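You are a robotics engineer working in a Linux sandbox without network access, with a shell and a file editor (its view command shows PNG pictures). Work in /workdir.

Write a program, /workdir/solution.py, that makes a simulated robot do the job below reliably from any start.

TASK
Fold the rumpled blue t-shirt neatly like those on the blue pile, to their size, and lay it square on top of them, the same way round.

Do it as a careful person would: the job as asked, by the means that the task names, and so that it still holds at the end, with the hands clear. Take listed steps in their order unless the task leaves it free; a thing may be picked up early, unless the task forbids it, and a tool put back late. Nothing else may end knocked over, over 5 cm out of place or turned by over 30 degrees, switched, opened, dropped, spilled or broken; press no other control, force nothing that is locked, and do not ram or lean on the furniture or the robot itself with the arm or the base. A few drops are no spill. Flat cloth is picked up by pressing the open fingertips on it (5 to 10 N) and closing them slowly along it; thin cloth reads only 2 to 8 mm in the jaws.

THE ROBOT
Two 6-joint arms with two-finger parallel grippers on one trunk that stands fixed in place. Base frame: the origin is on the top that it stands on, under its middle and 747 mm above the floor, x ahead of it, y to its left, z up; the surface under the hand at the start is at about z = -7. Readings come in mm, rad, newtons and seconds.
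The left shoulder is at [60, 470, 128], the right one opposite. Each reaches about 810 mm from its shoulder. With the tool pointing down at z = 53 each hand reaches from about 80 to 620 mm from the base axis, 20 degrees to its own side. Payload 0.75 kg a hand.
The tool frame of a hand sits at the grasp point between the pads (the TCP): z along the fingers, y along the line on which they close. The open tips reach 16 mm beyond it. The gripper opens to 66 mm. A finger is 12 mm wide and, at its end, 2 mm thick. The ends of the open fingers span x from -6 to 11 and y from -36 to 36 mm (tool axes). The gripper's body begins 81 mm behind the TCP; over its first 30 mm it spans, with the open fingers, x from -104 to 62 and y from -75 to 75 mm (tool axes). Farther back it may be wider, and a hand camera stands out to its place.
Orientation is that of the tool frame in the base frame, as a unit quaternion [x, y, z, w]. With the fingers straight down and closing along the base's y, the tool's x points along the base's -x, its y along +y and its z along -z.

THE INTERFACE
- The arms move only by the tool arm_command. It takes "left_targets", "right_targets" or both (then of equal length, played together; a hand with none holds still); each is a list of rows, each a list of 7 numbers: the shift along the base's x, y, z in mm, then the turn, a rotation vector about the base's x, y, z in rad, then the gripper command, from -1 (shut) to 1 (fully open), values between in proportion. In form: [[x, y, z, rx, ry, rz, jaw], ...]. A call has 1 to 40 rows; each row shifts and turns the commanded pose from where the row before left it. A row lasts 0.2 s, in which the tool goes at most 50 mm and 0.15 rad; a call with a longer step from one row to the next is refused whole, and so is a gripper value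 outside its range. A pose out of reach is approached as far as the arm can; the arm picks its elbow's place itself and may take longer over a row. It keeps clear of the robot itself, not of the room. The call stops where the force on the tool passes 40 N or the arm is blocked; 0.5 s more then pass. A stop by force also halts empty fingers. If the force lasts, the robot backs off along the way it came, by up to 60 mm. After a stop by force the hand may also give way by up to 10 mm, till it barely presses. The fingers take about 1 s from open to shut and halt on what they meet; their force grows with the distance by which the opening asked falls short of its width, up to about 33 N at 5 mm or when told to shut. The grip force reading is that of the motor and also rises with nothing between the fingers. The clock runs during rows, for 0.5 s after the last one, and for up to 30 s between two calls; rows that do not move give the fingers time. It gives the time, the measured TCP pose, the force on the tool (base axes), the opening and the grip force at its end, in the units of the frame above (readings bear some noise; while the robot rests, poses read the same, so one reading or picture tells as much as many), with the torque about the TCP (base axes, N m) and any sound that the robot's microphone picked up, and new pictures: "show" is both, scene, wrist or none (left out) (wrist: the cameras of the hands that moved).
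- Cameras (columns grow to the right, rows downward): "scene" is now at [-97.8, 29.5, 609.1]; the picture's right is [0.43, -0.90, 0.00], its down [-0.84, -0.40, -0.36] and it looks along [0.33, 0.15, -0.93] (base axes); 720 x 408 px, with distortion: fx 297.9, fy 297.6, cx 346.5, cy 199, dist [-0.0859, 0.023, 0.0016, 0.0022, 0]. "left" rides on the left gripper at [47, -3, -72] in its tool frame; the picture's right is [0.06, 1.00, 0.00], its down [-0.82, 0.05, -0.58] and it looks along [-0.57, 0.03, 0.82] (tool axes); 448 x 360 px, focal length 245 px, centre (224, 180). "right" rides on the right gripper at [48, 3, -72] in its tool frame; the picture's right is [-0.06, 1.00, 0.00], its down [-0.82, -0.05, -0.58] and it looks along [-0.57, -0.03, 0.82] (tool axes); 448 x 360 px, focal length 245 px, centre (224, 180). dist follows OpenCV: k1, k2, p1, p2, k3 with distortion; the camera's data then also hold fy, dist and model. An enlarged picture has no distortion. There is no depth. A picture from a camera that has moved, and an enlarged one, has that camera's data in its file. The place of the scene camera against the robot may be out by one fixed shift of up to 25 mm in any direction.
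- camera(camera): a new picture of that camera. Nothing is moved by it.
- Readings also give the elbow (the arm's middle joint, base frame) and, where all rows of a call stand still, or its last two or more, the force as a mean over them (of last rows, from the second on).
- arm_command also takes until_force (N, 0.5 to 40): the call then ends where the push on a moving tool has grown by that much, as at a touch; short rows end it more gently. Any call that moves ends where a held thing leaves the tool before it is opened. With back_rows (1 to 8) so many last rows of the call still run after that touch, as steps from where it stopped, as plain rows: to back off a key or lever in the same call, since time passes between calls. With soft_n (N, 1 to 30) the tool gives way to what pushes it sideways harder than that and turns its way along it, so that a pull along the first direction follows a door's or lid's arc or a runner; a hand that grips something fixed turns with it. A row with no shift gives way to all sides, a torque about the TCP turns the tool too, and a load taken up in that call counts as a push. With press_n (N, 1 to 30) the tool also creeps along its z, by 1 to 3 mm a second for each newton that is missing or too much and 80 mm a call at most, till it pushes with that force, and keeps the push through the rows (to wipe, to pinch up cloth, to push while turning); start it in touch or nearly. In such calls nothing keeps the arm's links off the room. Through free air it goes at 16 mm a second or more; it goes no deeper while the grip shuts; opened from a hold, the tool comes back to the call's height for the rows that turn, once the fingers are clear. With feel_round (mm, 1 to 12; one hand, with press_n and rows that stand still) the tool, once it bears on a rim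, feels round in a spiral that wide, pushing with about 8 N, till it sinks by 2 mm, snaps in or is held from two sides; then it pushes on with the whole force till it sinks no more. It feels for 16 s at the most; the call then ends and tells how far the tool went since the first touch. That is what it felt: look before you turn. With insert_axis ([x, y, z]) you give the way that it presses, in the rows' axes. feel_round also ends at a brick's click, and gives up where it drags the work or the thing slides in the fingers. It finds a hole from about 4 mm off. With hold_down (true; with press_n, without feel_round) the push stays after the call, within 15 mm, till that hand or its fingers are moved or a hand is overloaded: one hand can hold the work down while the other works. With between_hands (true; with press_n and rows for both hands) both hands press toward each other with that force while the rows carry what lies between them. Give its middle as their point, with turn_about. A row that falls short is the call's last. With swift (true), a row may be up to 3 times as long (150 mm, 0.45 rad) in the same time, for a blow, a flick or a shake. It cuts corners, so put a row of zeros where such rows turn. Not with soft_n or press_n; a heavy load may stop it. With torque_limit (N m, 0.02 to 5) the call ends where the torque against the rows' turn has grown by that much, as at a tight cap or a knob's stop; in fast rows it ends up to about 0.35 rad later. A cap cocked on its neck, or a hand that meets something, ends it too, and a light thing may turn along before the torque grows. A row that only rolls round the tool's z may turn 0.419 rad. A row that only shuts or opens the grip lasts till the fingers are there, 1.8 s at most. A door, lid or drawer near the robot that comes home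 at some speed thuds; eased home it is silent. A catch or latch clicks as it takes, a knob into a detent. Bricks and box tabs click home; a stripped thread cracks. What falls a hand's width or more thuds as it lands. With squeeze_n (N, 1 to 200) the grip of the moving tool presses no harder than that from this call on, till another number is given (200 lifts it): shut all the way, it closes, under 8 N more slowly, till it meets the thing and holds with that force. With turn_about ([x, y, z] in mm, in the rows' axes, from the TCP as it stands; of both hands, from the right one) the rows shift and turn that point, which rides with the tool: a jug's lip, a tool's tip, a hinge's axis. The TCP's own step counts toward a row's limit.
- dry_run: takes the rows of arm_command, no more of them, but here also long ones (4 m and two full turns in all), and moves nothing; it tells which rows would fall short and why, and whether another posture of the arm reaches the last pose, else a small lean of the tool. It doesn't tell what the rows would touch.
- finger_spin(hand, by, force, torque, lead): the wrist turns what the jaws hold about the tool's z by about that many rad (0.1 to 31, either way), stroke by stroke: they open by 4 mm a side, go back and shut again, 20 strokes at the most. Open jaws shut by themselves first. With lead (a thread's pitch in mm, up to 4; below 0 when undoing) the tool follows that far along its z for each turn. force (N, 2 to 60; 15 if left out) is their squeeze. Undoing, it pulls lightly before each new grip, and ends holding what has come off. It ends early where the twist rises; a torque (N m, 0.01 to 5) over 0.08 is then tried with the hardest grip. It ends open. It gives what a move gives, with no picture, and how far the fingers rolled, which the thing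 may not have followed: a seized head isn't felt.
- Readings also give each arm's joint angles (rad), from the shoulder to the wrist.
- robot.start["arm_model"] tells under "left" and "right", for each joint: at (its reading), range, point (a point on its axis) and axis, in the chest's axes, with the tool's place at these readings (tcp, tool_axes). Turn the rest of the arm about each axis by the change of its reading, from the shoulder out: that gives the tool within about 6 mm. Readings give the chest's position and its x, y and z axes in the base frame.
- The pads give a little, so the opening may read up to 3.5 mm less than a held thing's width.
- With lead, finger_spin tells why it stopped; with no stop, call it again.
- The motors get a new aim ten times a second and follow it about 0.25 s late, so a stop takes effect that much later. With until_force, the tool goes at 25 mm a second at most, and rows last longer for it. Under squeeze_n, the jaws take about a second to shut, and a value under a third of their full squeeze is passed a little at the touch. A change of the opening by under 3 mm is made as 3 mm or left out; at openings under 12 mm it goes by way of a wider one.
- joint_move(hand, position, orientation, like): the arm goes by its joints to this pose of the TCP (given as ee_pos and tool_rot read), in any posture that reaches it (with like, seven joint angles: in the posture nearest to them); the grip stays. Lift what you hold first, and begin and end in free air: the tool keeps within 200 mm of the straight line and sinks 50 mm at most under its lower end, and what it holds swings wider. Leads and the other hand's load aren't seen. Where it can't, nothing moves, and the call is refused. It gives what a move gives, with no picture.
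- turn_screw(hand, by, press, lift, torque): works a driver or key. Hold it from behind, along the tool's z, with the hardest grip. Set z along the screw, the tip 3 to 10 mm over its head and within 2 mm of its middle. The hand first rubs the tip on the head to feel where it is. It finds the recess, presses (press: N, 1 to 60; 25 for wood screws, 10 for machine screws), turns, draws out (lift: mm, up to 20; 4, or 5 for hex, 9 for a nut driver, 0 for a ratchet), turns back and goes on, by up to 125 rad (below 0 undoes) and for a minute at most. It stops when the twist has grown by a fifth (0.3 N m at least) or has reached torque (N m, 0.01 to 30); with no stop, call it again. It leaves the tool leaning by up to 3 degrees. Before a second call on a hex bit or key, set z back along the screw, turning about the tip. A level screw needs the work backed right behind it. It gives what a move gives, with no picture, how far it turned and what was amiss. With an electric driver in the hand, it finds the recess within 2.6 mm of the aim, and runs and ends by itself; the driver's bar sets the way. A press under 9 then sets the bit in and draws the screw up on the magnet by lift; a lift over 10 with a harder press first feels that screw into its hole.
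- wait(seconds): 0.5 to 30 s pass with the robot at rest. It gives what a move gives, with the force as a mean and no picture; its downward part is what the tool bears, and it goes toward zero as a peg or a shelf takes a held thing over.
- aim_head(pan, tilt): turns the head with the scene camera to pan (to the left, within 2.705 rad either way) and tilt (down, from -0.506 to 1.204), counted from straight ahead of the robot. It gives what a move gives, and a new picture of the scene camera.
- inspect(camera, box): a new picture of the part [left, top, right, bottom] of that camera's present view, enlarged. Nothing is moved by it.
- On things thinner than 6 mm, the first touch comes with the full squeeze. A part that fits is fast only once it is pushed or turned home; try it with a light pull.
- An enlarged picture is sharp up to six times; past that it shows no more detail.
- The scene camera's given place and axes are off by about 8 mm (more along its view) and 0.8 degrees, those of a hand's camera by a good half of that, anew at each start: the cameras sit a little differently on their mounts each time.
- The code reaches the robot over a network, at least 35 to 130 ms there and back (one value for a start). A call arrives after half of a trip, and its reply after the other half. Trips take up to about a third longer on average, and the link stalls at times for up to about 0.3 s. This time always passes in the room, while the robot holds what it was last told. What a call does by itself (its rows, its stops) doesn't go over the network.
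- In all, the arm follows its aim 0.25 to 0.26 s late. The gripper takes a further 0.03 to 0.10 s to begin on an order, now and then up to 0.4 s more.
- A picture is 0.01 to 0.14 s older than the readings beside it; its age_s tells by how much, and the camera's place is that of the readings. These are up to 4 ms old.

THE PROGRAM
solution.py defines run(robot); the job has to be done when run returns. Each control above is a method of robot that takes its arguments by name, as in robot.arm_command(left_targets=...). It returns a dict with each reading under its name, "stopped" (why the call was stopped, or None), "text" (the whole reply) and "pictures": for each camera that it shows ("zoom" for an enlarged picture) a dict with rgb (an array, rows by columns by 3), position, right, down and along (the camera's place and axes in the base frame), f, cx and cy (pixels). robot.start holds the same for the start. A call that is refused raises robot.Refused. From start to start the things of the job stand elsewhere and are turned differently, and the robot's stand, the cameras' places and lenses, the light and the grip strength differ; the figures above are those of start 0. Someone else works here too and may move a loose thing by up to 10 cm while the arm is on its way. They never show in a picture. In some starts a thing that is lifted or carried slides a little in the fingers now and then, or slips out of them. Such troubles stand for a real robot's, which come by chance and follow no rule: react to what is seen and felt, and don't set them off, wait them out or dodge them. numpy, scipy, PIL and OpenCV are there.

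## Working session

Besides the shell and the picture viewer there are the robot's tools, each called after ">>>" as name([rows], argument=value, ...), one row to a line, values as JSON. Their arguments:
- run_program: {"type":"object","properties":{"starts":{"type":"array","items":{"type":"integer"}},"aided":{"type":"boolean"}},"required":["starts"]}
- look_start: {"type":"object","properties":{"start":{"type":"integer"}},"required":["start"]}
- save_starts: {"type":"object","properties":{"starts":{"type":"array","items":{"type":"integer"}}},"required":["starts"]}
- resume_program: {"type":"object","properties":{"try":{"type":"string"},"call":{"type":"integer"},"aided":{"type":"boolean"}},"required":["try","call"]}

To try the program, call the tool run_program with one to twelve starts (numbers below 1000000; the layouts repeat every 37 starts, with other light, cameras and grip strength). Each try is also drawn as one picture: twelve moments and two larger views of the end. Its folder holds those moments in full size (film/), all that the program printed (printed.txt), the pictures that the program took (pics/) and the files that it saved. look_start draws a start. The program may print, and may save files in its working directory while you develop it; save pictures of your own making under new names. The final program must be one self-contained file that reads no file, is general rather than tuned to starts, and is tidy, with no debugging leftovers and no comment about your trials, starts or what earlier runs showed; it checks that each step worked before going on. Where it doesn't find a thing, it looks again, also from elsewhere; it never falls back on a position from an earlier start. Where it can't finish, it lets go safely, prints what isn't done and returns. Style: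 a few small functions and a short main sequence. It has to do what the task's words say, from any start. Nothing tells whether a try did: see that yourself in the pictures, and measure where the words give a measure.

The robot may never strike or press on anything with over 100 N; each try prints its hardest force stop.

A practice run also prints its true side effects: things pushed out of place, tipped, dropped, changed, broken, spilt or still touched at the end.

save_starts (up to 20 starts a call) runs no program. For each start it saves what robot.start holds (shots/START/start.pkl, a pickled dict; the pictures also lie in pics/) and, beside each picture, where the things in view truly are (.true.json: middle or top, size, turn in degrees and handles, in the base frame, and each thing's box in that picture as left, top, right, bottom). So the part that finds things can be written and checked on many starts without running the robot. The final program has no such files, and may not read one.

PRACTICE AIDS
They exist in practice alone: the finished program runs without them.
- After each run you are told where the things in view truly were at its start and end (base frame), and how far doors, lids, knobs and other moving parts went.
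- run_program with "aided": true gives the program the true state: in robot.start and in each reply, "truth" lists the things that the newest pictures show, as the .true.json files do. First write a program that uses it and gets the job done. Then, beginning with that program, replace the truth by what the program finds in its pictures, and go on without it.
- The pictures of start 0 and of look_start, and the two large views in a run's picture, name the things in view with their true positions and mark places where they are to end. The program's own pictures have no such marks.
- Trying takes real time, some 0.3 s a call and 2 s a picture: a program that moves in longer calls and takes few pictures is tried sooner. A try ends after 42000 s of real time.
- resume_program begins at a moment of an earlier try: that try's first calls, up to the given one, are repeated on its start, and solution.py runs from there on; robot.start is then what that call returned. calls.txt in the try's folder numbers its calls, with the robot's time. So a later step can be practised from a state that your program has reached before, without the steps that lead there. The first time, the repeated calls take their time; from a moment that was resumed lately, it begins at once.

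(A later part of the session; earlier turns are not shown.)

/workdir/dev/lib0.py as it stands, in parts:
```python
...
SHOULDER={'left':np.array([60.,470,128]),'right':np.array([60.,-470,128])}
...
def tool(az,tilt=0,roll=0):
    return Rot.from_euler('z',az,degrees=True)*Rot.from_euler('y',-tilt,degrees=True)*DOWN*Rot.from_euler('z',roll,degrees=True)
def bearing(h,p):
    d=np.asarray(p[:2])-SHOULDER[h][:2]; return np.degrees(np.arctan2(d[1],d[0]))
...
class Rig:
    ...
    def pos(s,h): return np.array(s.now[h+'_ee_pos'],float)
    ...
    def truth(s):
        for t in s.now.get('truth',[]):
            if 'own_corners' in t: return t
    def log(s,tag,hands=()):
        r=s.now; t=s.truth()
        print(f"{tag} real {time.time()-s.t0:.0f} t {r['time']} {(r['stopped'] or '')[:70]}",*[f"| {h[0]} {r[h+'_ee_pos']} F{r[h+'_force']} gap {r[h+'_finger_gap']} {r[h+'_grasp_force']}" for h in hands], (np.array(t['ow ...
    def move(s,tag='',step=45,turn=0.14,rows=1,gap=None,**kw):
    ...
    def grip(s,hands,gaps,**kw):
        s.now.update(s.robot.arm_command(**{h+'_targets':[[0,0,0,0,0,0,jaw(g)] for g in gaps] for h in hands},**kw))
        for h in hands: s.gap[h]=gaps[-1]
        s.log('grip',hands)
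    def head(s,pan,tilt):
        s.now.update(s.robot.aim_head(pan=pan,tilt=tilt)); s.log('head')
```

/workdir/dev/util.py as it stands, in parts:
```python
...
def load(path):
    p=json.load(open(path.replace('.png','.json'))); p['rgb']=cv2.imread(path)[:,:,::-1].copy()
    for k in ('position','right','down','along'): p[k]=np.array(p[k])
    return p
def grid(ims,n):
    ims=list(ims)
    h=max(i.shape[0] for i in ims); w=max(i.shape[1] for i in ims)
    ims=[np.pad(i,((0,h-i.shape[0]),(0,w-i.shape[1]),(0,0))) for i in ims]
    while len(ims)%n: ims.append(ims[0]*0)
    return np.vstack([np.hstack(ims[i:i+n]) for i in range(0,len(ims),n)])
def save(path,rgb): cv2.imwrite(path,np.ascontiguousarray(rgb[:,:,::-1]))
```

>>> run_program(starts=[1,2,3,5], aided=true)

```text
start 1: the program ran to its end; ended at 37 s after 15 calls; force stops 0; side effects: none; picture: runs/004_start1/film.png
truly, at the start (base frame, mm): rumpled blue t-shirt middle [290.0, -128.0, 23.0], its own corners (two of the hem, then the upper outer ends) [[274.0, -117.0, -2.0], [291.0, -181.0, -1.0], [302.0, -222.0, 3.0], [246.0, -39.0, -2.0]], the middle of its top edge [258.0, -239.0, -1.0], 24% lying open; folded blue t-shirt middle [255.0, 279.0, 49.0], turned 90.0 degrees; folded blue t-shirt middle [242.0, 280.0, 28.0], turned 92.0 degrees; folded blue t-shirt middle [251.0, 277.0, 7.0], turned 89.0 degrees
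truly, at the end (base frame, mm): rumpled blue t-shirt middle [279.0, -413.0, 11.0], its own corners (two of the hem, then the upper outer ends) [[342.0, -369.0, 13.0], [345.0, -244.0, 6.0], [324.0, -232.0, 0.0], [315.0, -552.0, 5.0]], the middle of its top edge [186.0, -376.0, 18.0], 34% lying open; folded blue t-shirt middle [255.0, 279.0, 49.0], turned 90.0 degrees; folded blue t-shirt middle [242.0, 280.0, 28.0], turned 92.0 degrees; folded blue t-shirt middle [251.0, 277.0, 7.0], turned 89.0 degrees
256.3, -54.1, 18.0] F[2.1, 3.8, 9.1] gap 8.0 15.6 ([[274, -117, -1], [291, -181, -1], [302, -222, 3], [253, -32, -2], [247, -225, -1]], 0.23)
time: 14.5
left_ee_pos: [304.9, 297.3, 302.0]
left_tool_rot: [0.342, 0.94, -0.009, -0.014]
left_force: [9.1, -6.7, 5.1]
left_mean force: [8.1, -6.36, 5.45]
left_wrist_torque: [-0.1, -0.23, 0.02]
left_finger_gap: 60.0
left_grasp_force: 0.0
left_joint angles: [0.599, -0.155, 0.0, 1.497, 0.024, 1.824, -0.094]
left_elbow: [70.0, 463.0, 433.9]
right_ee_pos: [256.3, -54.1, 18.0]
right_tool_rot: [0.852, -0.523, -0.001, -0.011]
right_force: [2.1, 3.8, 9.1]
right_mean force: [1.84, 3.15, 9.07]
right_wrist_torque: [0.18, -0.13, 0.03]
right_finger_gap: 8.0
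right_grasp_force: 15.6
right_joint angles: [1.131, 0.492, 0.0, 1.59, -0.002, 1.038, -0.911]
right_elbow: [143.1, -294.0, 364.1]
right joints allow a turn about the tool's z of: [3.84, -2.094]
chest position: [-0.2, 0.0, 128.0]
chest axes: [[1.0, 0.0, 0.0001], [0.0, 1.0, 0.0], [-0.0001, 0.0, 1.0]]
head pan, tilt: [0.0, 0.951]
lift real 265 t 18.6  | r [301.7, -58.3, 611.6] F[-3.4, -8.1, -11.6] gap 7.2 14.0 ([[358, -16, 431], [376, -98, 277], [313, -103, 225], [326, -40, 627], [304, 3, 414]], 0.11)
wait real 284 t 20.2  ([[352, -9, 431], [381, -78, 277], [324, -97, 225], [326, -40, 628], [302, 4, 415]], 0.1)
look real 316 t 22.6  | l [248.7, 334.8, 355.5] F[5.2, -1.2, 5.0] gap 60.0 0.2 ([[353, -10, 431], [380, -82, 277], [321, -99, 225], [326, -40, 628], [303, 4, 415]], 0.1)
lay real 375 t 26.5  | r [295.6, -423.0, 128.5] F[0.3, 0.2, 4.0] gap 7.2 12.9 ([[318, -302, 29], [349, -220, 4], [328, -220, -2], [323, -414, 111], [177, -361, 12]], 0.26)
lay real 398 t 28.3  | r [297.3, -536.2, 28.6] F[-6.8, 3.8, 2.5] gap 7.2 13.2 ([[342, -370, 15], [345, -243, 6], [324, -232, 0], [316, -548, 4], [195, -376, 27]], 0.32)
grip real 420 t 30.5  | r [296.6, -536.5, 27.8] F[-3.9, 2.2, -0.2] gap 60.0 0.0 ([[342, -369, 14], [345, -244, 6], [324, -232, 0], [315, -549, 6], [187, -376, 19]], 0.33)
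up real 431 t 32.2  | r [303.9, -600.7, 245.0] F[-2.7, 2.4, -5.4] gap 60.0 0.0 ([[342, -369, 13], [345, -244, 6], [324, -232, 0], [315, -552, 5], [186, -376, 18]], 0.34)
wait real 432 t 33.9  ([[342, -369, 13], [345, -244, 6], [324, -232, 0], [315, -552, 5], [186, -376, 18]], 0.34)
wait real 433 t 35.4  ([[342, -369, 13], [345, -244, 6], [324, -232, 0], [315, -552, 5], [186, -376, 18]], 0.34)
wait real 434 t 37.0  ([[342, -369, 13], [345, -244, 6], [324, -232, 0], [315, -552, 5], [186, -376, 18]], 0.34)

start 2: the program ran to its end; ended at 32 s after 15 calls; force stops 0; side effects: none; picture: runs/004_start2/film.png
truly, at the start (base frame, mm): rumpled blue t-shirt middle [200.0, -207.0, 25.0], its own corners (two of the hem, then the upper outer ends) [[182.0, -202.0, 0.0], [222.0, -256.0, 0.0], [247.0, -289.0, 4.0], [128.0, -140.0, 0.0]], the middle of its top edge [212.0, -321.0, 1.0], 24% lying open; folded blue t-shirt middle [184.0, 232.0, 51.0], turned 87.0 degrees; folded blue t-shirt middle [171.0, 233.0, 30.0], turned 89.0 degrees; folded blue t-shirt middle [180.0, 230.0, 9.0], turned 86.0 degrees
truly, at the end (base frame, mm): rumpled blue t-shirt middle [282.0, -426.0, 15.0], its own corners (two of the hem, then the upper outer ends) [[364.0, -391.0, 25.0], [346.0, -262.0, 11.0], [284.0, -254.0, 0.0], [320.0, -542.0, 10.0]], the middle of its top edge [213.0, -395.0, 12.0], 32% lying open; folded blue t-shirt middle [184.0, 232.0, 51.0], turned 87.0 degrees; folded blue t-shirt middle [171.0, 233.0, 30.0], turned 89.0 degrees; folded blue t-shirt middle [180.0, 230.0, 9.0], turned 86.0 degrees
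-148.3, 20.6] F[-0.4, 0.8, 8.5] gap 8.4 11.6 ([[183, -202, 0], [222, -255, 0], [246, -289, 6], [130, -128, 0], [198, -312, 1]], 0.23)
time: 10.3
left_ee_pos: [300.0, 300.2, 299.5]
left_tool_rot: [0.34, 0.941, -0.001, 0.001]
left_force: [-3.7, 3.9, -7.3]
left_mean force: [-4.32, 3.7, -7.56]
left_wrist_torque: [-0.2, -0.21, 0.03]
left_finger_gap: 60.0
left_grasp_force: 0.0
left_joint angles: [0.614, -0.194, 0.0, 1.545, 0.002, 1.789, -0.079]
left_elbow: [60.9, 470.0, 434.0]
right_ee_pos: [142.5, -148.3, 20.6]
right_tool_rot: [0.932, -0.362, -0.003, -0.014]
right_force: [-0.4, 0.8, 8.5]
right_mean force: [0.41, 0.63, 8.28]
right_wrist_torque: [0.15, 0.01, -0.08]
right_finger_gap: 8.4
right_grasp_force: 11.6
right_joint angles: [1.319, 0.136, 0.0, 2.15, 0.002, 0.826, -1.086]
right_elbow: [85.0, -373.0, 416.9]
right joints allow a turn about the tool's z of: [4.014, -1.92]
chest position: [0.0, -0.1, 128.1]
chest axes: [[1.0, 0.0, 0.0], [0.0, 1.0, 0.0], [0.0, 0.0, 1.0]]
head pan, tilt: [0.002, 0.949]
lift real 154 t 14.4  | r [299.6, -60.9, 606.5] F[-3.3, -8.0, -13.9] gap 8.1 10.8 ([[360, 20, 438], [390, -51, 275], [320, -70, 227], [321, -38, 619], [289, -15, 405]], 0.1)
wait real 178 t 16.0  ([[351, 20, 438], [382, -55, 275], [312, -75, 228], [322, -38, 621], [284, -19, 406]], 0.1)
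look real 211 t 18.4  | l [252.4, 331.6, 353.3] F[5.3, -1.4, 5.3] gap 60.0 0.0 ([[351, 20, 437], [382, -57, 275], [313, -77, 228], [322, -38, 621], [284, -19, 406]], 0.1)
lay real 273 t 22.1  | r [298.7, -418.7, 130.2] F[-0.7, -1.5, 4.4] gap 7.8 10.1 ([[340, -293, 28], [368, -228, 3], [300, -214, 0], [324, -411, 111], [224, -375, 4]], 0.23)
lay real 307 t 24.0  | r [296.2, -538.8, 28.5] F[-7.4, 3.0, 2.0] gap 7.8 10.0 ([[364, -393, 25], [346, -263, 12], [284, -253, 1], [316, -544, 9], [214, -396, 12]], 0.31)
grip real 328 t 25.3  | r [296.8, -540.5, 27.9] F[-5.8, 1.4, 1.3] gap 60.3 0.0 ([[364, -391, 25], [346, -262, 11], [284, -254, 0], [319, -539, 12], [213, -395, 12]], 0.31)
up real 344 t 27.1  | r [302.9, -599.3, 242.2] F[-1.4, 2.4, -5.4] gap 60.3 0.1 ([[364, -391, 25], [346, -262, 11], [284, -254, 0], [320, -542, 10], [213, -395, 12]], 0.32)
wait real 346 t 28.7  ([[364, -391, 25], [346, -262, 11], [284, -254, 0], [320, -542, 10], [213, -395, 12]], 0.32)
wait real 347 t 30.3  ([[364, -391, 25], [346, -262, 11], [284, -254, 0], [320, -542, 10], [213, -395, 12]], 0.32)
wait real 348 t 31.8  ([[364, -391, 25], [346, -262, 11], [284, -254, 0], [320, -542, 10], [213, -395, 12]], 0.32)

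start 3: the program ran to its end; ended at 33 s after 15 calls; force stops 0; side effects: none; picture: runs/004_start3/film.png
truly, at the start (base frame, mm): rumpled blue t-shirt middle [228.0, -202.0, 26.0], its own corners (two of the hem, then the upper outer ends) [[209.0, -200.0, 1.0], [257.0, -247.0, 1.0], [288.0, -276.0, 5.0], [145.0, -148.0, 1.0]], the middle of its top edge [259.0, -313.0, 1.0], 24% lying open; folded blue t-shirt middle [240.0, 218.0, 52.0], turned 91.0 degrees; folded blue t-shirt middle [227.0, 218.0, 31.0], turned 92.0 degrees; folded blue t-shirt middle [235.0, 215.0, 10.0], turned 89.0 degrees
truly, at the end (base frame, mm): rumpled blue t-shirt middle [265.0, -422.0, 14.0], its own corners (two of the hem, then the upper outer ends) [[357.0, -392.0, 21.0], [314.0, -256.0, 12.0], [306.0, -269.0, 1.0], [320.0, -553.0, 2.0]], the middle of its top edge [228.0, -360.0, 24.0], 33% lying open; folded blue t-shirt middle [240.0, 218.0, 52.0], turned 91.0 degrees; folded blue t-shirt middle [227.0, 218.0, 31.0], turned 92.0 degrees; folded blue t-shirt middle [235.0, 215.0, 10.0], turned 89.0 degrees
9, 19.2] F[-1.1, -3.0, 9.9] gap 7.0 25.5 ([[209, -200, 1], [257, -247, 1], [287, -276, 6], [149, -136, 1], [240, -306, 1]], 0.23)
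time: 10.6
left_ee_pos: [299.8, 300.3, 295.3]
left_tool_rot: [0.341, 0.94, 0.0, -0.006]
left_force: [-2.4, 2.4, -6.4]
left_mean force: [-1.86, 2.15, -6.43]
left_wrist_torque: [-0.12, -0.13, 0.0]
left_finger_gap: 60.0
left_grasp_force: 0.0
left_joint angles: [0.614, -0.187, 0.0, 1.552, 0.003, 1.789, -0.082]
left_elbow: [62.1, 468.0, 434.0]
right_ee_pos: [166.2, -151.9, 19.2]
right_tool_rot: [0.961, -0.277, 0.0, -0.011]
right_force: [-1.1, -3.0, 9.9]
right_mean force: [0.5, 0.19, 8.35]
right_wrist_torque: [0.23, -0.15, 0.07]
right_finger_gap: 7.0
right_grasp_force: 25.5
right_joint angles: [1.248, 0.152, 0.0, 2.133, 0.0, 0.834, -1.332]
right_elbow: [93.1, -370.9, 415.2]
right joints allow a turn about the tool's z of: [4.363, -1.745]
chest position: [0.0, -0.1, 128.1]
chest axes: [[1.0, 0.0, 0.0001], [0.0, 1.0, -0.0001], [-0.0001, 0.0001, 1.0]]
head pan, tilt: [-0.002, 0.951]
lift real 163 t 15.2  | r [299.5, -60.6, 609.6] F[-3.2, -8.1, -13.3] gap 6.5 24.0 ([[363, 12, 450], [373, -70, 271], [284, -124, 232], [325, -38, 629], [308, 14, 414]], 0.12)
wait real 195 t 16.8  ([[362, 6, 449], [370, -79, 273], [296, -134, 234], [326, -38, 630], [306, 5, 413]], 0.11)
look real 238 t 19.2  | l [251.8, 329.1, 357.2] F[5.3, -2.0, 4.6] gap 60.0 0.0 ([[360, 8, 448], [369, -77, 272], [297, -132, 234], [326, -38, 630], [304, 7, 413]], 0.11)
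lay real 312 t 23.0  | r [296.9, -416.8, 127.3] F[0.7, 0.6, 3.9] gap 6.5 23.3 ([[323, -314, 15], [325, -237, 1], [312, -258, 1], [326, -407, 109], [225, -310, 23]], 0.22)
lay real 341 t 24.8  | r [297.1, -539.1, 30.4] F[-6.5, 3.2, 1.0] gap 6.5 23.2 ([[358, -395, 23], [315, -256, 12], [306, -269, 1], [319, -553, 7], [231, -359, 25]], 0.31)
grip real 364 t 26.2  | r [298.6, -542.1, 29.8] F[-6.3, 0.7, 0.0] gap 60.2 0.0 ([[357, -393, 22], [314, -256, 12], [306, -269, 1], [320, -548, 3], [227, -360, 23]], 0.32)
up real 379 t 28.0  | r [305.7, -600.1, 247.7] F[-5.5, 2.3, -6.0] gap 60.5 0.0 ([[357, -392, 21], [314, -256, 12], [306, -269, 1], [320, -553, 2], [228, -360, 24]], 0.33)
wait real 381 t 29.7  ([[357, -392, 21], [314, -256, 12], [306, -269, 1], [320, -553, 2], [228, -360, 24]], 0.33)
wait real 382 t 31.3  ([[357, -392, 21], [314, -256, 12], [306, -269, 1], [320, -553, 2], [228, -360, 24]], 0.33)
wait real 383 t 32.9  ([[357, -392, 21], [314, -256, 12], [306, -269, 1], [320, -553, 2], [228, -360, 24]], 0.33)

start 5: the program ran to its end; ended at 31 s after 15 calls; force stops 0; side effects: none; picture: runs/004_start5/film.png
truly, at the start (base frame, mm): rumpled blue t-shirt middle [262.0, -199.0, 17.0], its own corners (two of the hem, then the upper outer ends) [[247.0, -187.0, -7.0], [264.0, -252.0, -7.0], [275.0, -293.0, -3.0], [219.0, -110.0, -8.0]], the middle of its top edge [231.0, -309.0, -7.0], 24% lying open; folded blue t-shirt middle [203.0, 244.0, 43.0], turned 94.0 degrees; folded blue t-shirt middle [190.0, 244.0, 22.0], turned 95.0 degrees; folded blue t-shirt middle [199.0, 241.0, 1.0], turned 92.0 degrees
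truly, at the end (base frame, mm): rumpled blue t-shirt middle [267.0, -420.0, 6.0], its own corners (two of the hem, then the upper outer ends) [[359.0, -369.0, 17.0], [323.0, -253.0, 3.0], [304.0, -262.0, -8.0], [323.0, -544.0, -7.0]], the middle of its top edge [193.0, -377.0, 2.0], 34% lying open; folded blue t-shirt middle [203.0, 244.0, 43.0], turned 94.0 degrees; folded blue t-shirt middle [190.0, 244.0, 22.0], turned 95.0 degrees; folded blue t-shirt middle [199.0, 241.0, 1.0], turned 92.0 degrees
, 2.0, 11.6] gap 7.5 19.2 ([[247, -187, -7], [264, -252, -7], [274, -293, -2], [225, -105, -8], [218, -295, -7]], 0.23)
time: 9.8
left_ee_pos: [303.4, 296.5, 305.9]
left_tool_rot: [0.343, 0.939, -0.011, -0.009]
left_force: [7.8, -6.8, 5.7]
left_mean force: [7.56, -6.17, 5.36]
left_wrist_torque: [-0.18, -0.2, 0.0]
left_finger_gap: 60.0
left_grasp_force: 0.1
left_joint angles: [0.604, -0.164, 0.0, 1.494, 0.026, 1.824, -0.091]
left_elbow: [67.8, 464.9, 434.1]
right_ee_pos: [230.7, -121.4, 10.4]
right_tool_rot: [0.849, -0.528, -0.003, -0.015]
right_force: [1.5, 2.0, 11.6]
right_mean force: [1.38, 2.14, 8.83]
right_wrist_torque: [0.06, -0.2, 0.0]
right_finger_gap: 7.5
right_grasp_force: 19.2
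right_joint angles: [1.115, 0.305, 0.0, 1.936, 0.002, 0.871, -0.916]
right_elbow: [125.1, -338.0, 396.0]
right joints allow a turn about the tool's z of: [3.84, -2.094]
chest position: [-0.1, -0.1, 127.9]
chest axes: [[1.0, 0.0, 0.0001], [0.0, 1.0, -0.0001], [-0.0001, 0.0001, 1.0]]
head pan, tilt: [0.0, 0.951]
lift real 173 t 14.0  | r [299.8, -59.9, 606.8] F[-3.2, -8.4, -12.5] gap 6.9 17.7 ([[384, -11, 420], [371, -87, 262], [312, -112, 232], [325, -41, 620], [296, -3, 408]], 0.11)
wait real 200 t 15.6  ([[370, -23, 418], [372, -84, 262], [315, -124, 234], [326, -40, 621], [294, -8, 409]], 0.11)
look real 242 t 18.0  | l [250.0, 336.0, 353.3] F[6.0, -0.5, 5.0] gap 60.0 0.1 ([[370, -23, 418], [374, -84, 263], [320, -124, 234], [326, -40, 621], [295, -9, 409]], 0.11)
lay real 304 t 21.8  | r [295.5, -421.0, 131.9] F[0.1, 0.8, 4.8] gap 6.9 17.4 ([[325, -307, 17], [337, -235, -7], [310, -247, -8], [323, -404, 112], [196, -327, 10]], 0.23)
lay real 333 t 23.6  | r [298.4, -538.3, 25.6] F[-8.0, 3.0, 1.5] gap 6.6 17.4 ([[359, -370, 19], [323, -253, 4], [304, -261, -8], [320, -540, -6], [196, -376, 4]], 0.33)
grip real 356 t 24.9  | r [299.7, -540.9, 24.7] F[-3.7, 0.7, 2.4] gap 60.3 0.0 ([[358, -369, 17], [323, -253, 3], [304, -262, -8], [322, -541, -6], [193, -377, 1]], 0.34)
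up real 370 t 26.7  | r [302.2, -598.9, 243.0] F[-1.3, 1.0, -4.9] gap 60.6 0.0 ([[359, -369, 17], [323, -253, 3], [304, -262, -8], [323, -544, -7], [193, -377, 2]], 0.34)
wait real 372 t 28.3  ([[359, -369, 17], [323, -253, 3], [304, -262, -8], [323, -544, -7], [193, -377, 2]], 0.34)
wait real 373 t 29.9  ([[359, -369, 17], [323, -253, 3], [304, -262, -8], [323, -544, -7], [193, -377, 2]], 0.34)
wait real 374 t 31.4  ([[359, -369, 17], [323, -253, 3], [304, -262, -8], [323, -544, -7], [193, -377, 2]], 0.34)
```

```bash
cd /workdir; ls runs
```

```text
003_start2
004_start1
004_start2
004_start3
004_start5
```

```bash
cd /workdir; ls runs/004_start3/pics | grep png | tr '\n' ' '; head -4 runs/004_start1/printed.txt; python3 -c "
from dev.util import *
d='runs/004_start3/pics/'
ims=[load(d+n+'.png')['rgb'] for n in ['007_scene','012_zoom','003_right','004_right','007_left']]
a=np.hstack([ims[0],ims[1][:408]]); b=np.hstack(ims[2:])
save('tmp/a.png',grid([a,b],1))
"
```

```text
000_left.png 000_right.png 000_scene.png 001_scene.png 003_right.png 005_right.png 006_right.png 006_scene.png 008_left.png 008_scene.png 009_right.png 009_scene.png 012_scene.png 013_zoom.png head real 1 t 1.2  ([[274, -117, -2], [291, -181, -1], [302, -222, 3], [246, -39, -2], [258, -239, -1]], 0.24)
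above real 4 t 4.8  | l [304.9, 296.7, 302.2] F[8.2, -5.7, 4.9] gap 60.0 0.1 | r [255.3, -63.2, 109.2] F[-4.6, -9.9, -2.8] gap 60.0 0.0 ([[274, -117, -2], [291, -181, -1], [302, -222, 3], [246, -39, -2], [258, -239, -1]], 0.24)
down real 11 t 5.9  | r [255.8, -55.6, 26.7] F[2.1, 2.6, 4.1] gap 60.0 0.1 ([[274, -117, -2], [291, -181, -1], [302, -222, 4], [247, -39, -2], [258, -237, -1]], 0.24)
grip real 188 t 14.5  | r [256.3, -54.1, 18.0] F[2.1, 3.8, 9.1] gap 8.0 15.6 ([[274, -117, -1], [291, -181, -1], [302, -222, 3], [253, -32, -2], [247, -225, -1]], 0.23)Traceback (most recent call last):
  File "<string>", line 4, in <module>
    ims=[load(d+n+'.png')['rgb'] for n in ['007_scene','012_zoom','003_right','004_right','007_left']]
         ~~~~^^^^^^^^^^^^
  File "/workdir/dev/util.py", line 17, in load
    p=json.load(open(path.replace('.png','.json'))); p['rgb']=cv2.imread(path)[:,:,::-1].copy()
                ~~~~^^^^^^^^^^^^^^^^^^^^^^^^^^^^^^
FileNotFoundError: [Errno 2] No such file or directory: 'runs/004_start3/pics/007_scene.json'
```

View /workdir/tmp/a.png

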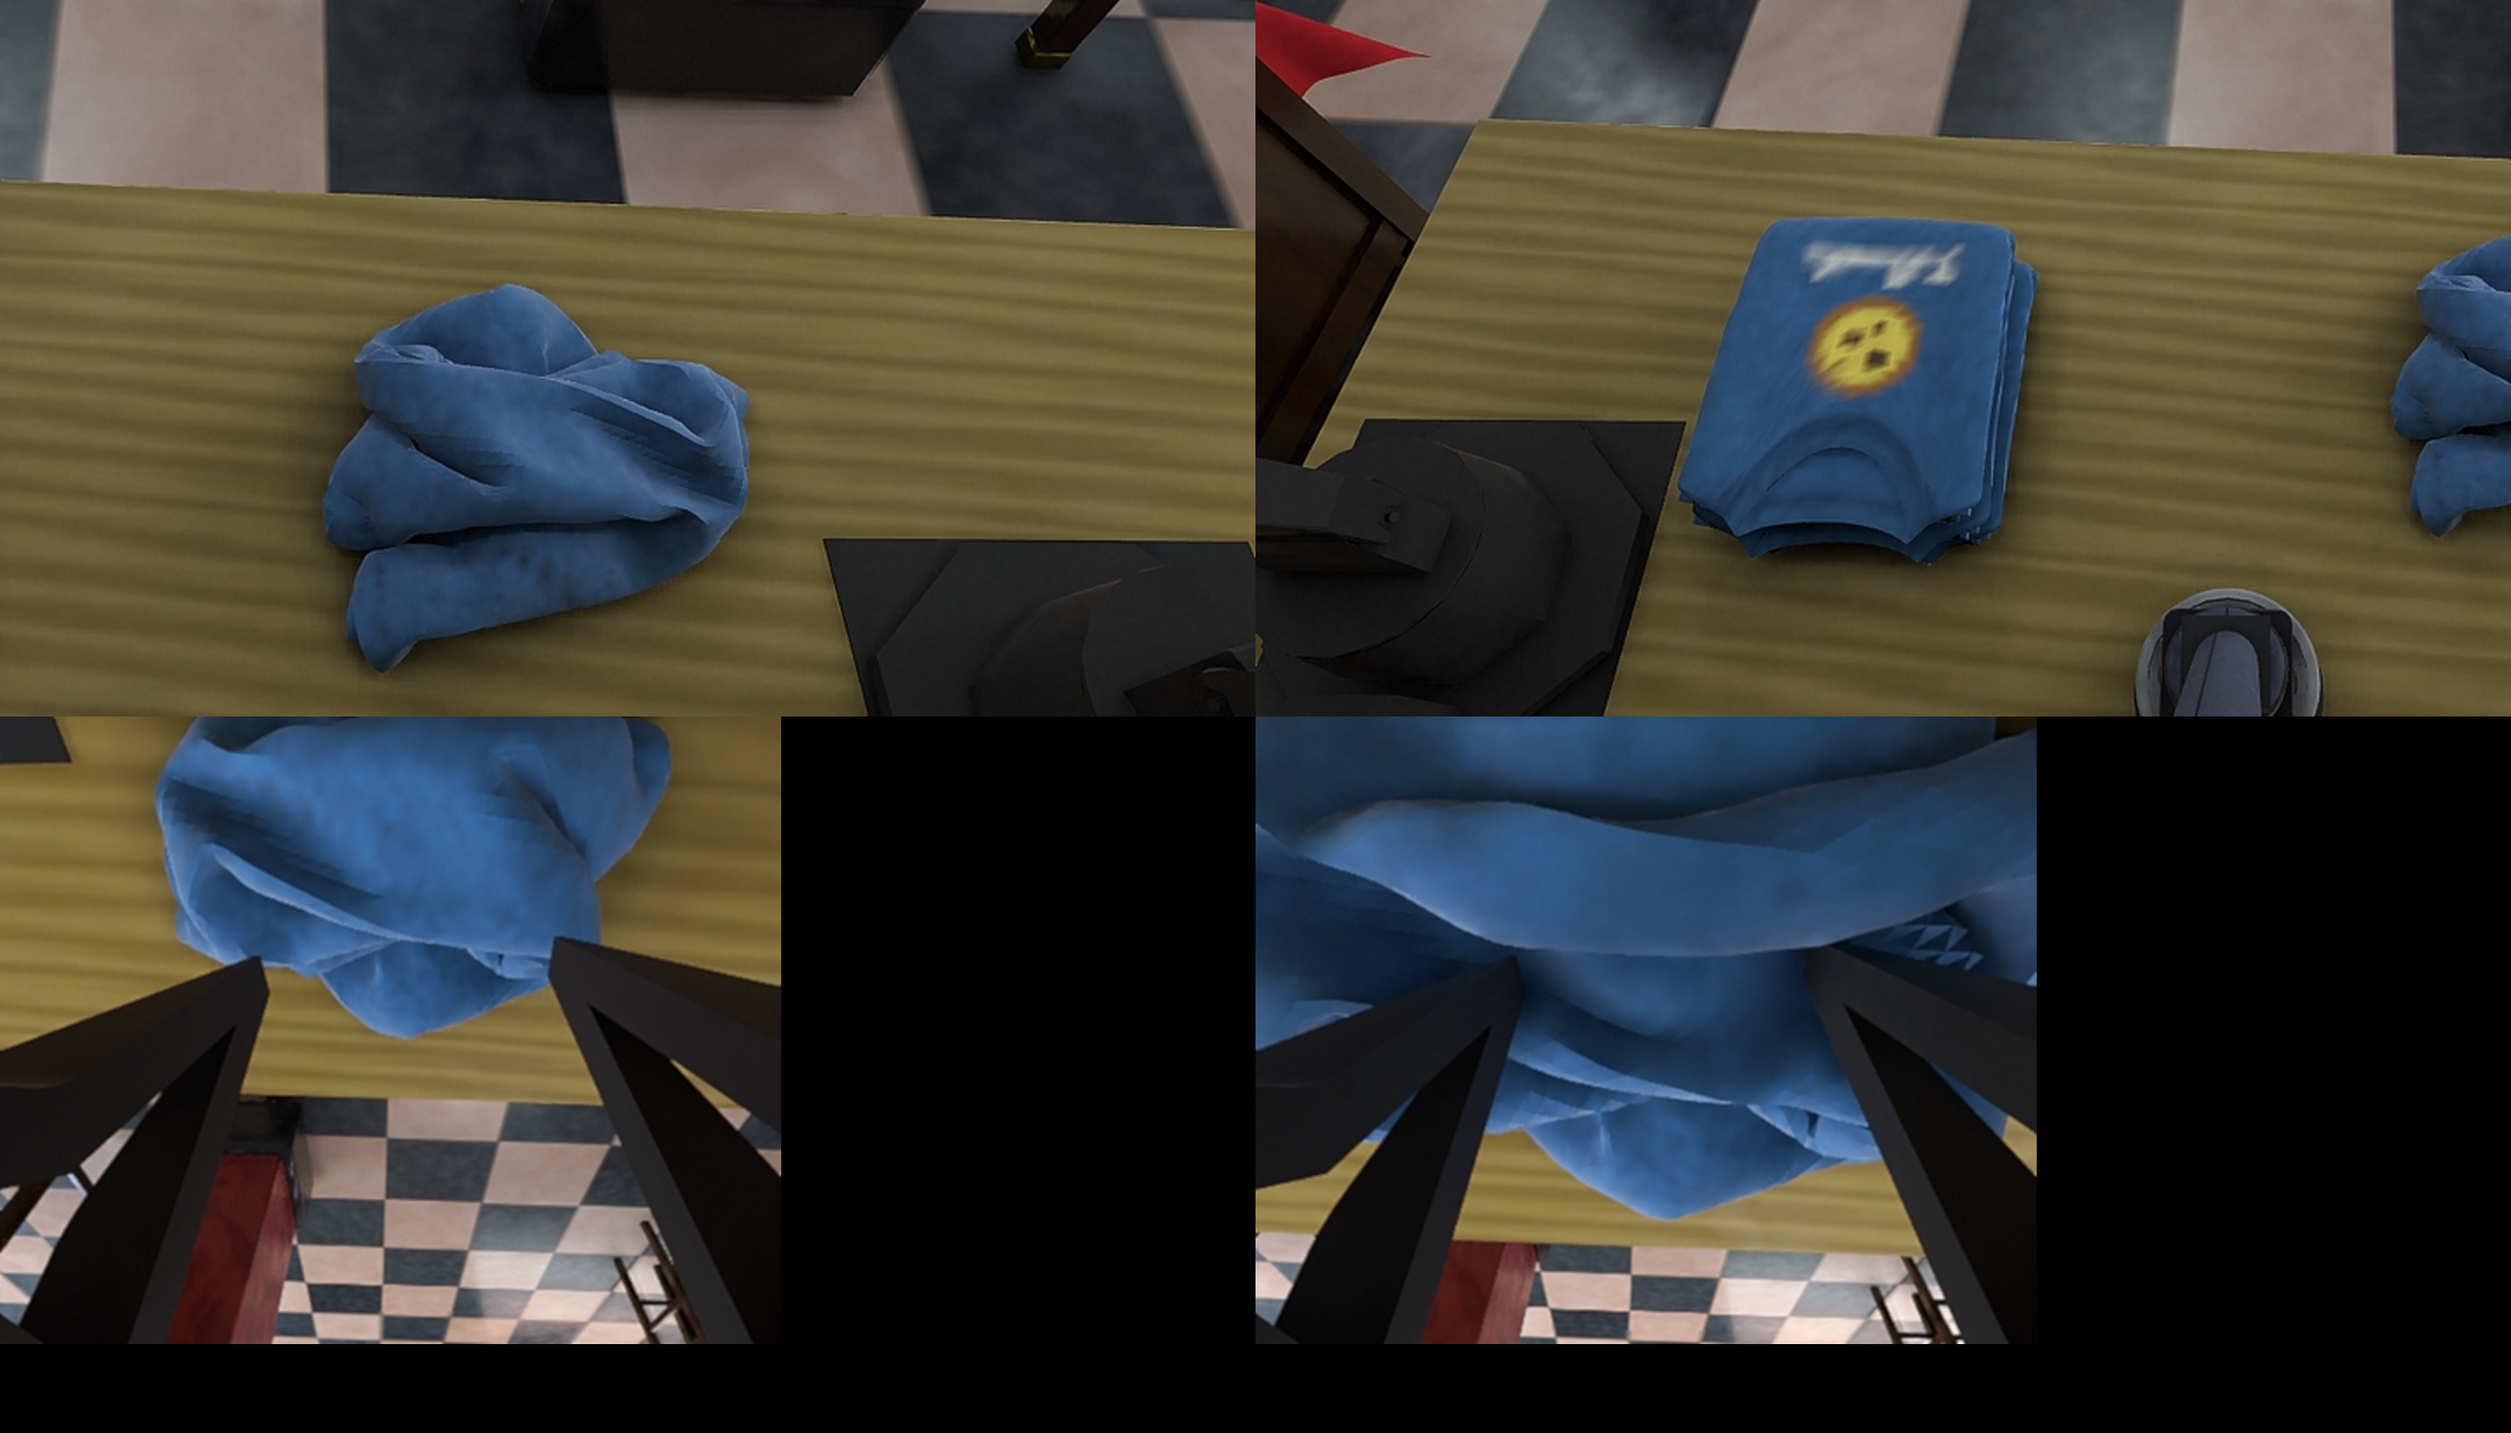

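```bash
cd /workdir; cat > dev/show.py <<'E'
# usage: show.py ncols height path...   (paths relative to runs/, .png optional; globs ok) -> tmp/a.png
import sys,glob,os
sys.path.insert(0,'/workdir')
from dev.util import *
if os.path.exists('tmp/a.png'): os.remove('tmp/a.png')
n,h=int(sys.argv[1]),int(sys.argv[2]); ims=[]
for a in sys.argv[3:]:
    for f in sorted(glob.glob('runs/'+a+('' if a.endswith(('.png','.jpg')) else '.png'))):
        im=cv2.imread(f)[:,:,::-1]; s=h/im.shape[0]
        im=cv2.resize(im,None,fx=s,fy=s,interpolation=cv2.INTER_AREA if s<1 else cv2.INTER_CUBIC)
        cv2.putText(im,f[5:-4].replace('_start',':').replace('pics/',''),(3,12),0,0.4,(255,255,255),1); ims.append(im)
save('tmp/a.png',grid(ims,n))
E
python3 dev/show.py 3 330 004_start3/pics/{008_scene,013_zoom,009_scene,005_right,006_right,008_left}
```

```text
(no output)
```

View /workdir/tmp/a.png

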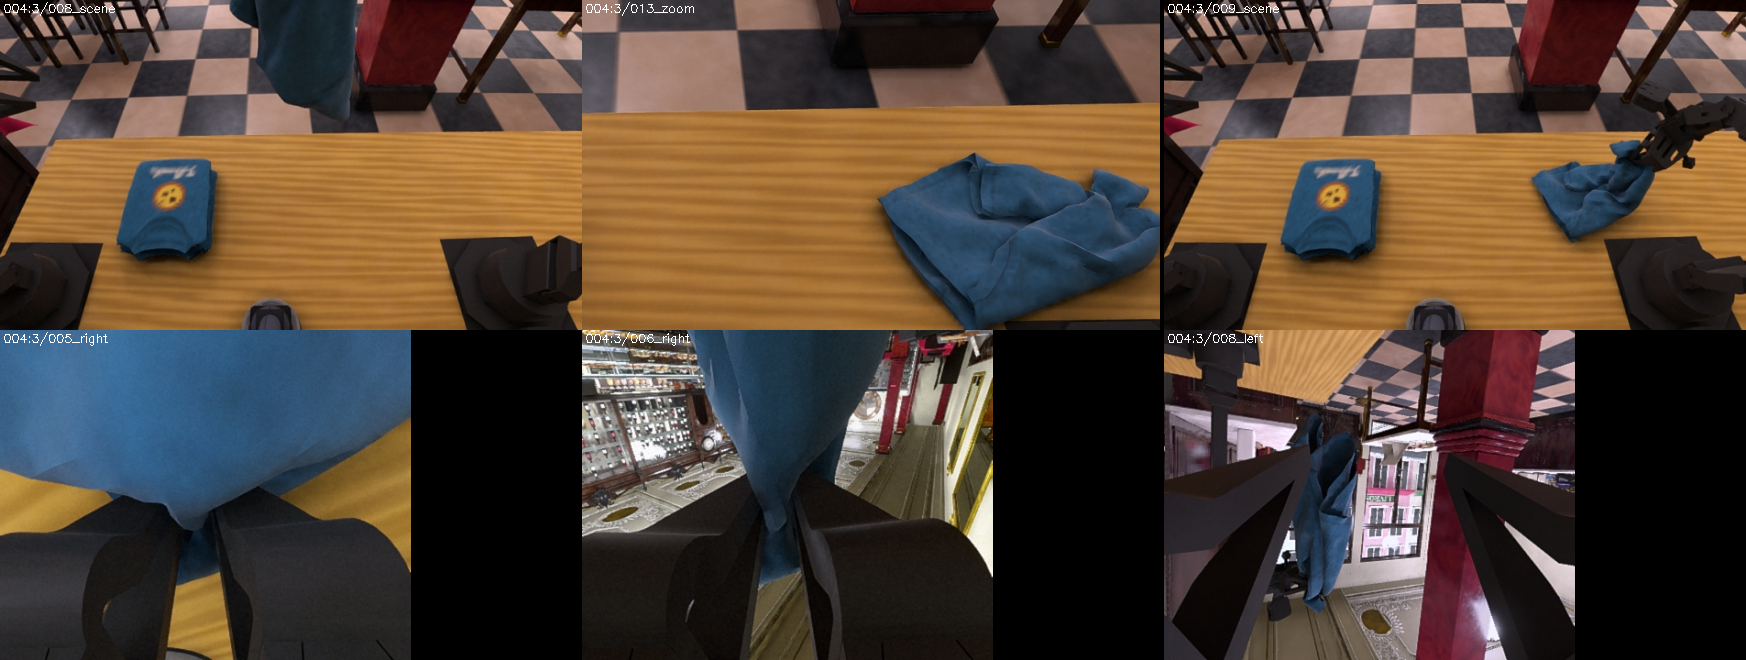

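```bash
cd /workdir; python3 -c "
from dev.util import *
ims=[]
for s in (1,2,3,5):
    d=f'runs/004_start{s}/pics/'
    ims.append(top(load(d+'013_zoom.png'),5,130,430,-620,-180,1))
for s in (1,2,3,5):
    d=f'runs/004_start{s}/pics/'
    ims.append(cv2.resize(load(d+'008_left.png')['rgb'][60:330,80:280][::-1,::-1],None,fx=2,fy=2,interpolation=cv2.INTER_CUBIC))
save('tmp/a.png',np.vstack([np.hstack(ims[:4]),np.pad(np.hstack(ims[4:]),((0,0),(0,160),(0,0)))]))
"
```

```text
(no output)
```

View /workdir/tmp/a.png

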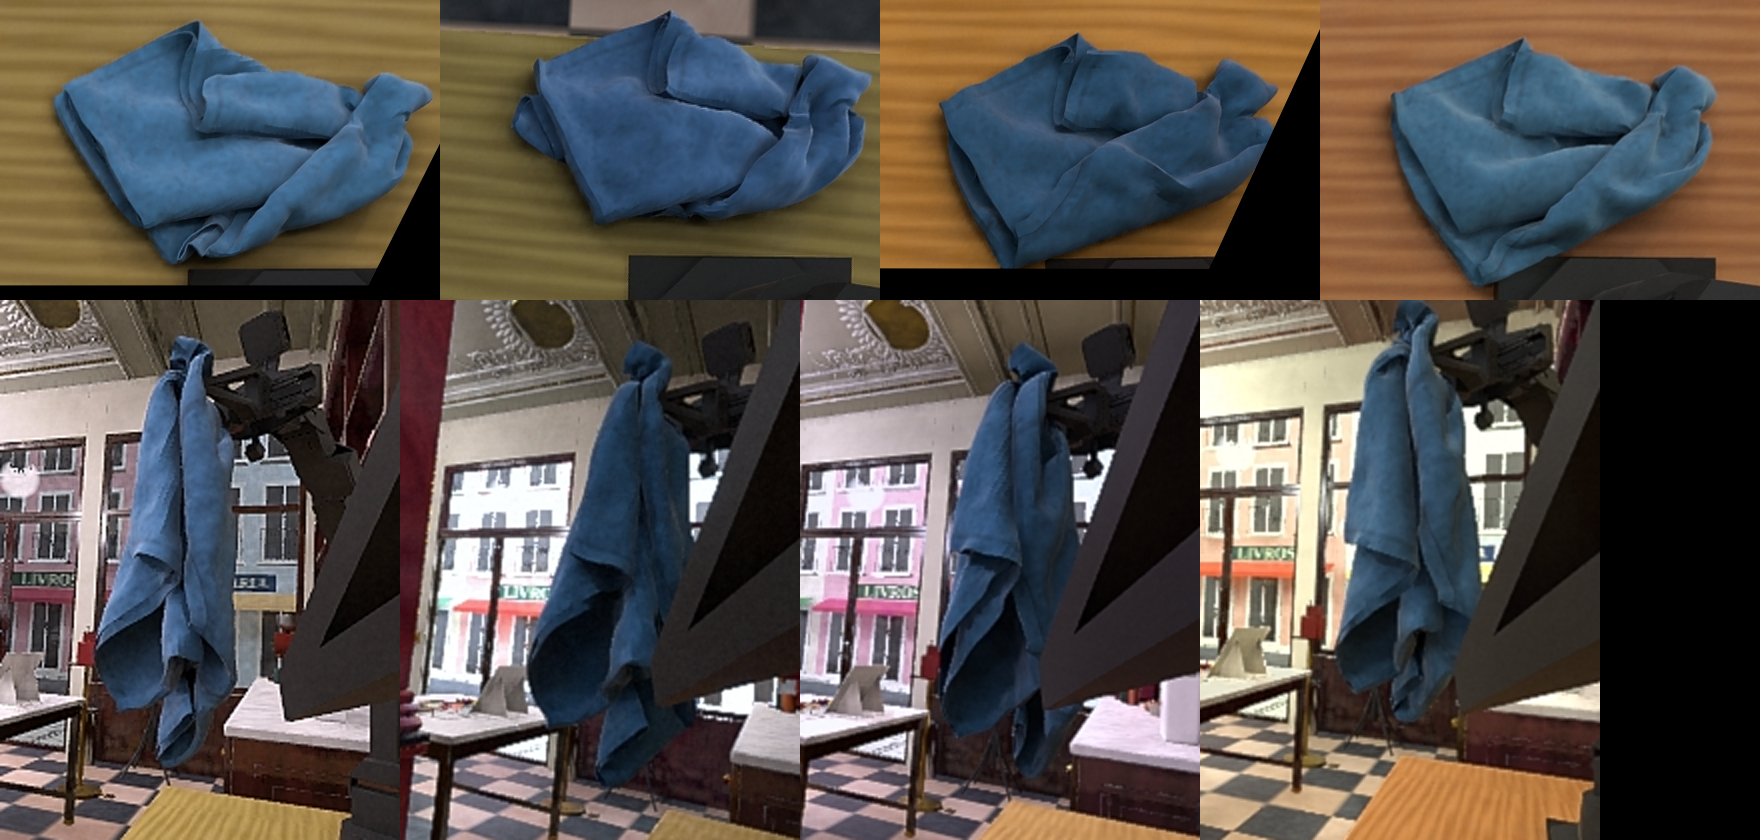

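```bash
cd /workdir; python3 - <<'E'
import pickle
s=open('dev/lib0.py').read()
s=s.replace("""t['lies_open']) if t else '')""","""t['lies_open']) if t else '',file=open('log.txt','a'))""")
keys={tuple(pickle.load(open(f'shots/{k}/start.pkl','rb'))['head pan, tilt']):k for k in range(37)}
s+=f"""
KEYS={keys}
def layout(robot):
    a=np.array(robot.start['head pan, tilt']); return KEYS[min(KEYS,key=lambda k:np.abs(a-k).sum())]
"""
open('dev/lib0.py','w').write(s)
E
cat > dev/e3.py <<'E'
OTHER={'left':'right','right':'left'}
def air(g,h,k,tilt=70,dz=15):
    def tgt(): return np.array(g.truth()['own_corners'][k])+[0,0,dz]
    p=tgt(); R=tool(bearing(h,p),tilt); z=R.apply([0,0,1])
    g.move('pre',**{h:(p-110*z,R)},gap=66,show='both')
    p=tgt(); g.move('in',**{h:(p+10*z,R)},step=30,show='wrist')
    g.grip([h],[0])
def run(robot):
    g=Rig(robot); t=g.truth(); n=layout(robot)
    k1,k2={1:(2,3),3:(1,0),5:(2,1),14:(2,0),21:(1,3),25:(1,2),33:(1,0),17:(2,3),9:(1,0),0:(2,3),22:(2,1),36:(2,0)}[n]
    g.head(0,0.75)
    c=np.array(t['centre']); tip=np.array(t['own_corners'][3]); z0=tip[2]-1
    a='right' if c[1]<0 else 'left'; b=OTHER[a]; sg=np.sign(c[1])
    u=(c-tip)[:2]; u/=np.linalg.norm(u); p=tip[:2]+u*22
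    az=np.degrees(np.arctan2(-u[1],-u[0]))
    g.move('above',**{a:([*p,90],tool(az)),b:([250,-sg*300,250],tool(sg*50,50))},gap=60)
    g.move('down',**{a:([*p,z0+14],tool(az))},step=30)
    g.grip([a],[0])
    q=[230,sg*40,620]
    g.move('lift',**{a:[([*p,200],tool(az)),(q,tool(bearing(a,q),85))]})
    air(g,b,k1)
    g.grip([a],[66])
    q=[230,-sg*20,660]
    g.move('swap',**{a:[([230,sg*200,600],None),([200,sg*250,300],tool(-sg*60,50))],b:[(g.pos(b)+[0,0,100],None),(q,tool(bearing(b,q),100))]},show='both')
    air(g,a,k2,tilt=50 if g.truth()['own_corners'][k2][2]<200 else 70)
    w=300 if k1+k2==1 else 380
    P=lambda h,x,w,z,t:([x,np.sign(SHOULDER[h][1])*w/2,z],tool(-np.sign(SHOULDER[h][1])*50,t))
    g.move('spread',**{h:P(h,330,w-60,540,60) for h in OTHER},show='scene')
    for i in range(4):
        g.move('spread',**{h:P(h,330,w+40*i,540,60) for h in OTHER},show='scene')
        if abs(g.pos('left')[1]-g.pos('right')[1])<w+40*i-15: break
    g.head(0,0.6)
    robot.inspect(camera='scene',box=[100,40,620,340])
E
cat dev/lib0.py dev/e3.py > solution.py
```

```text
(no output)
```

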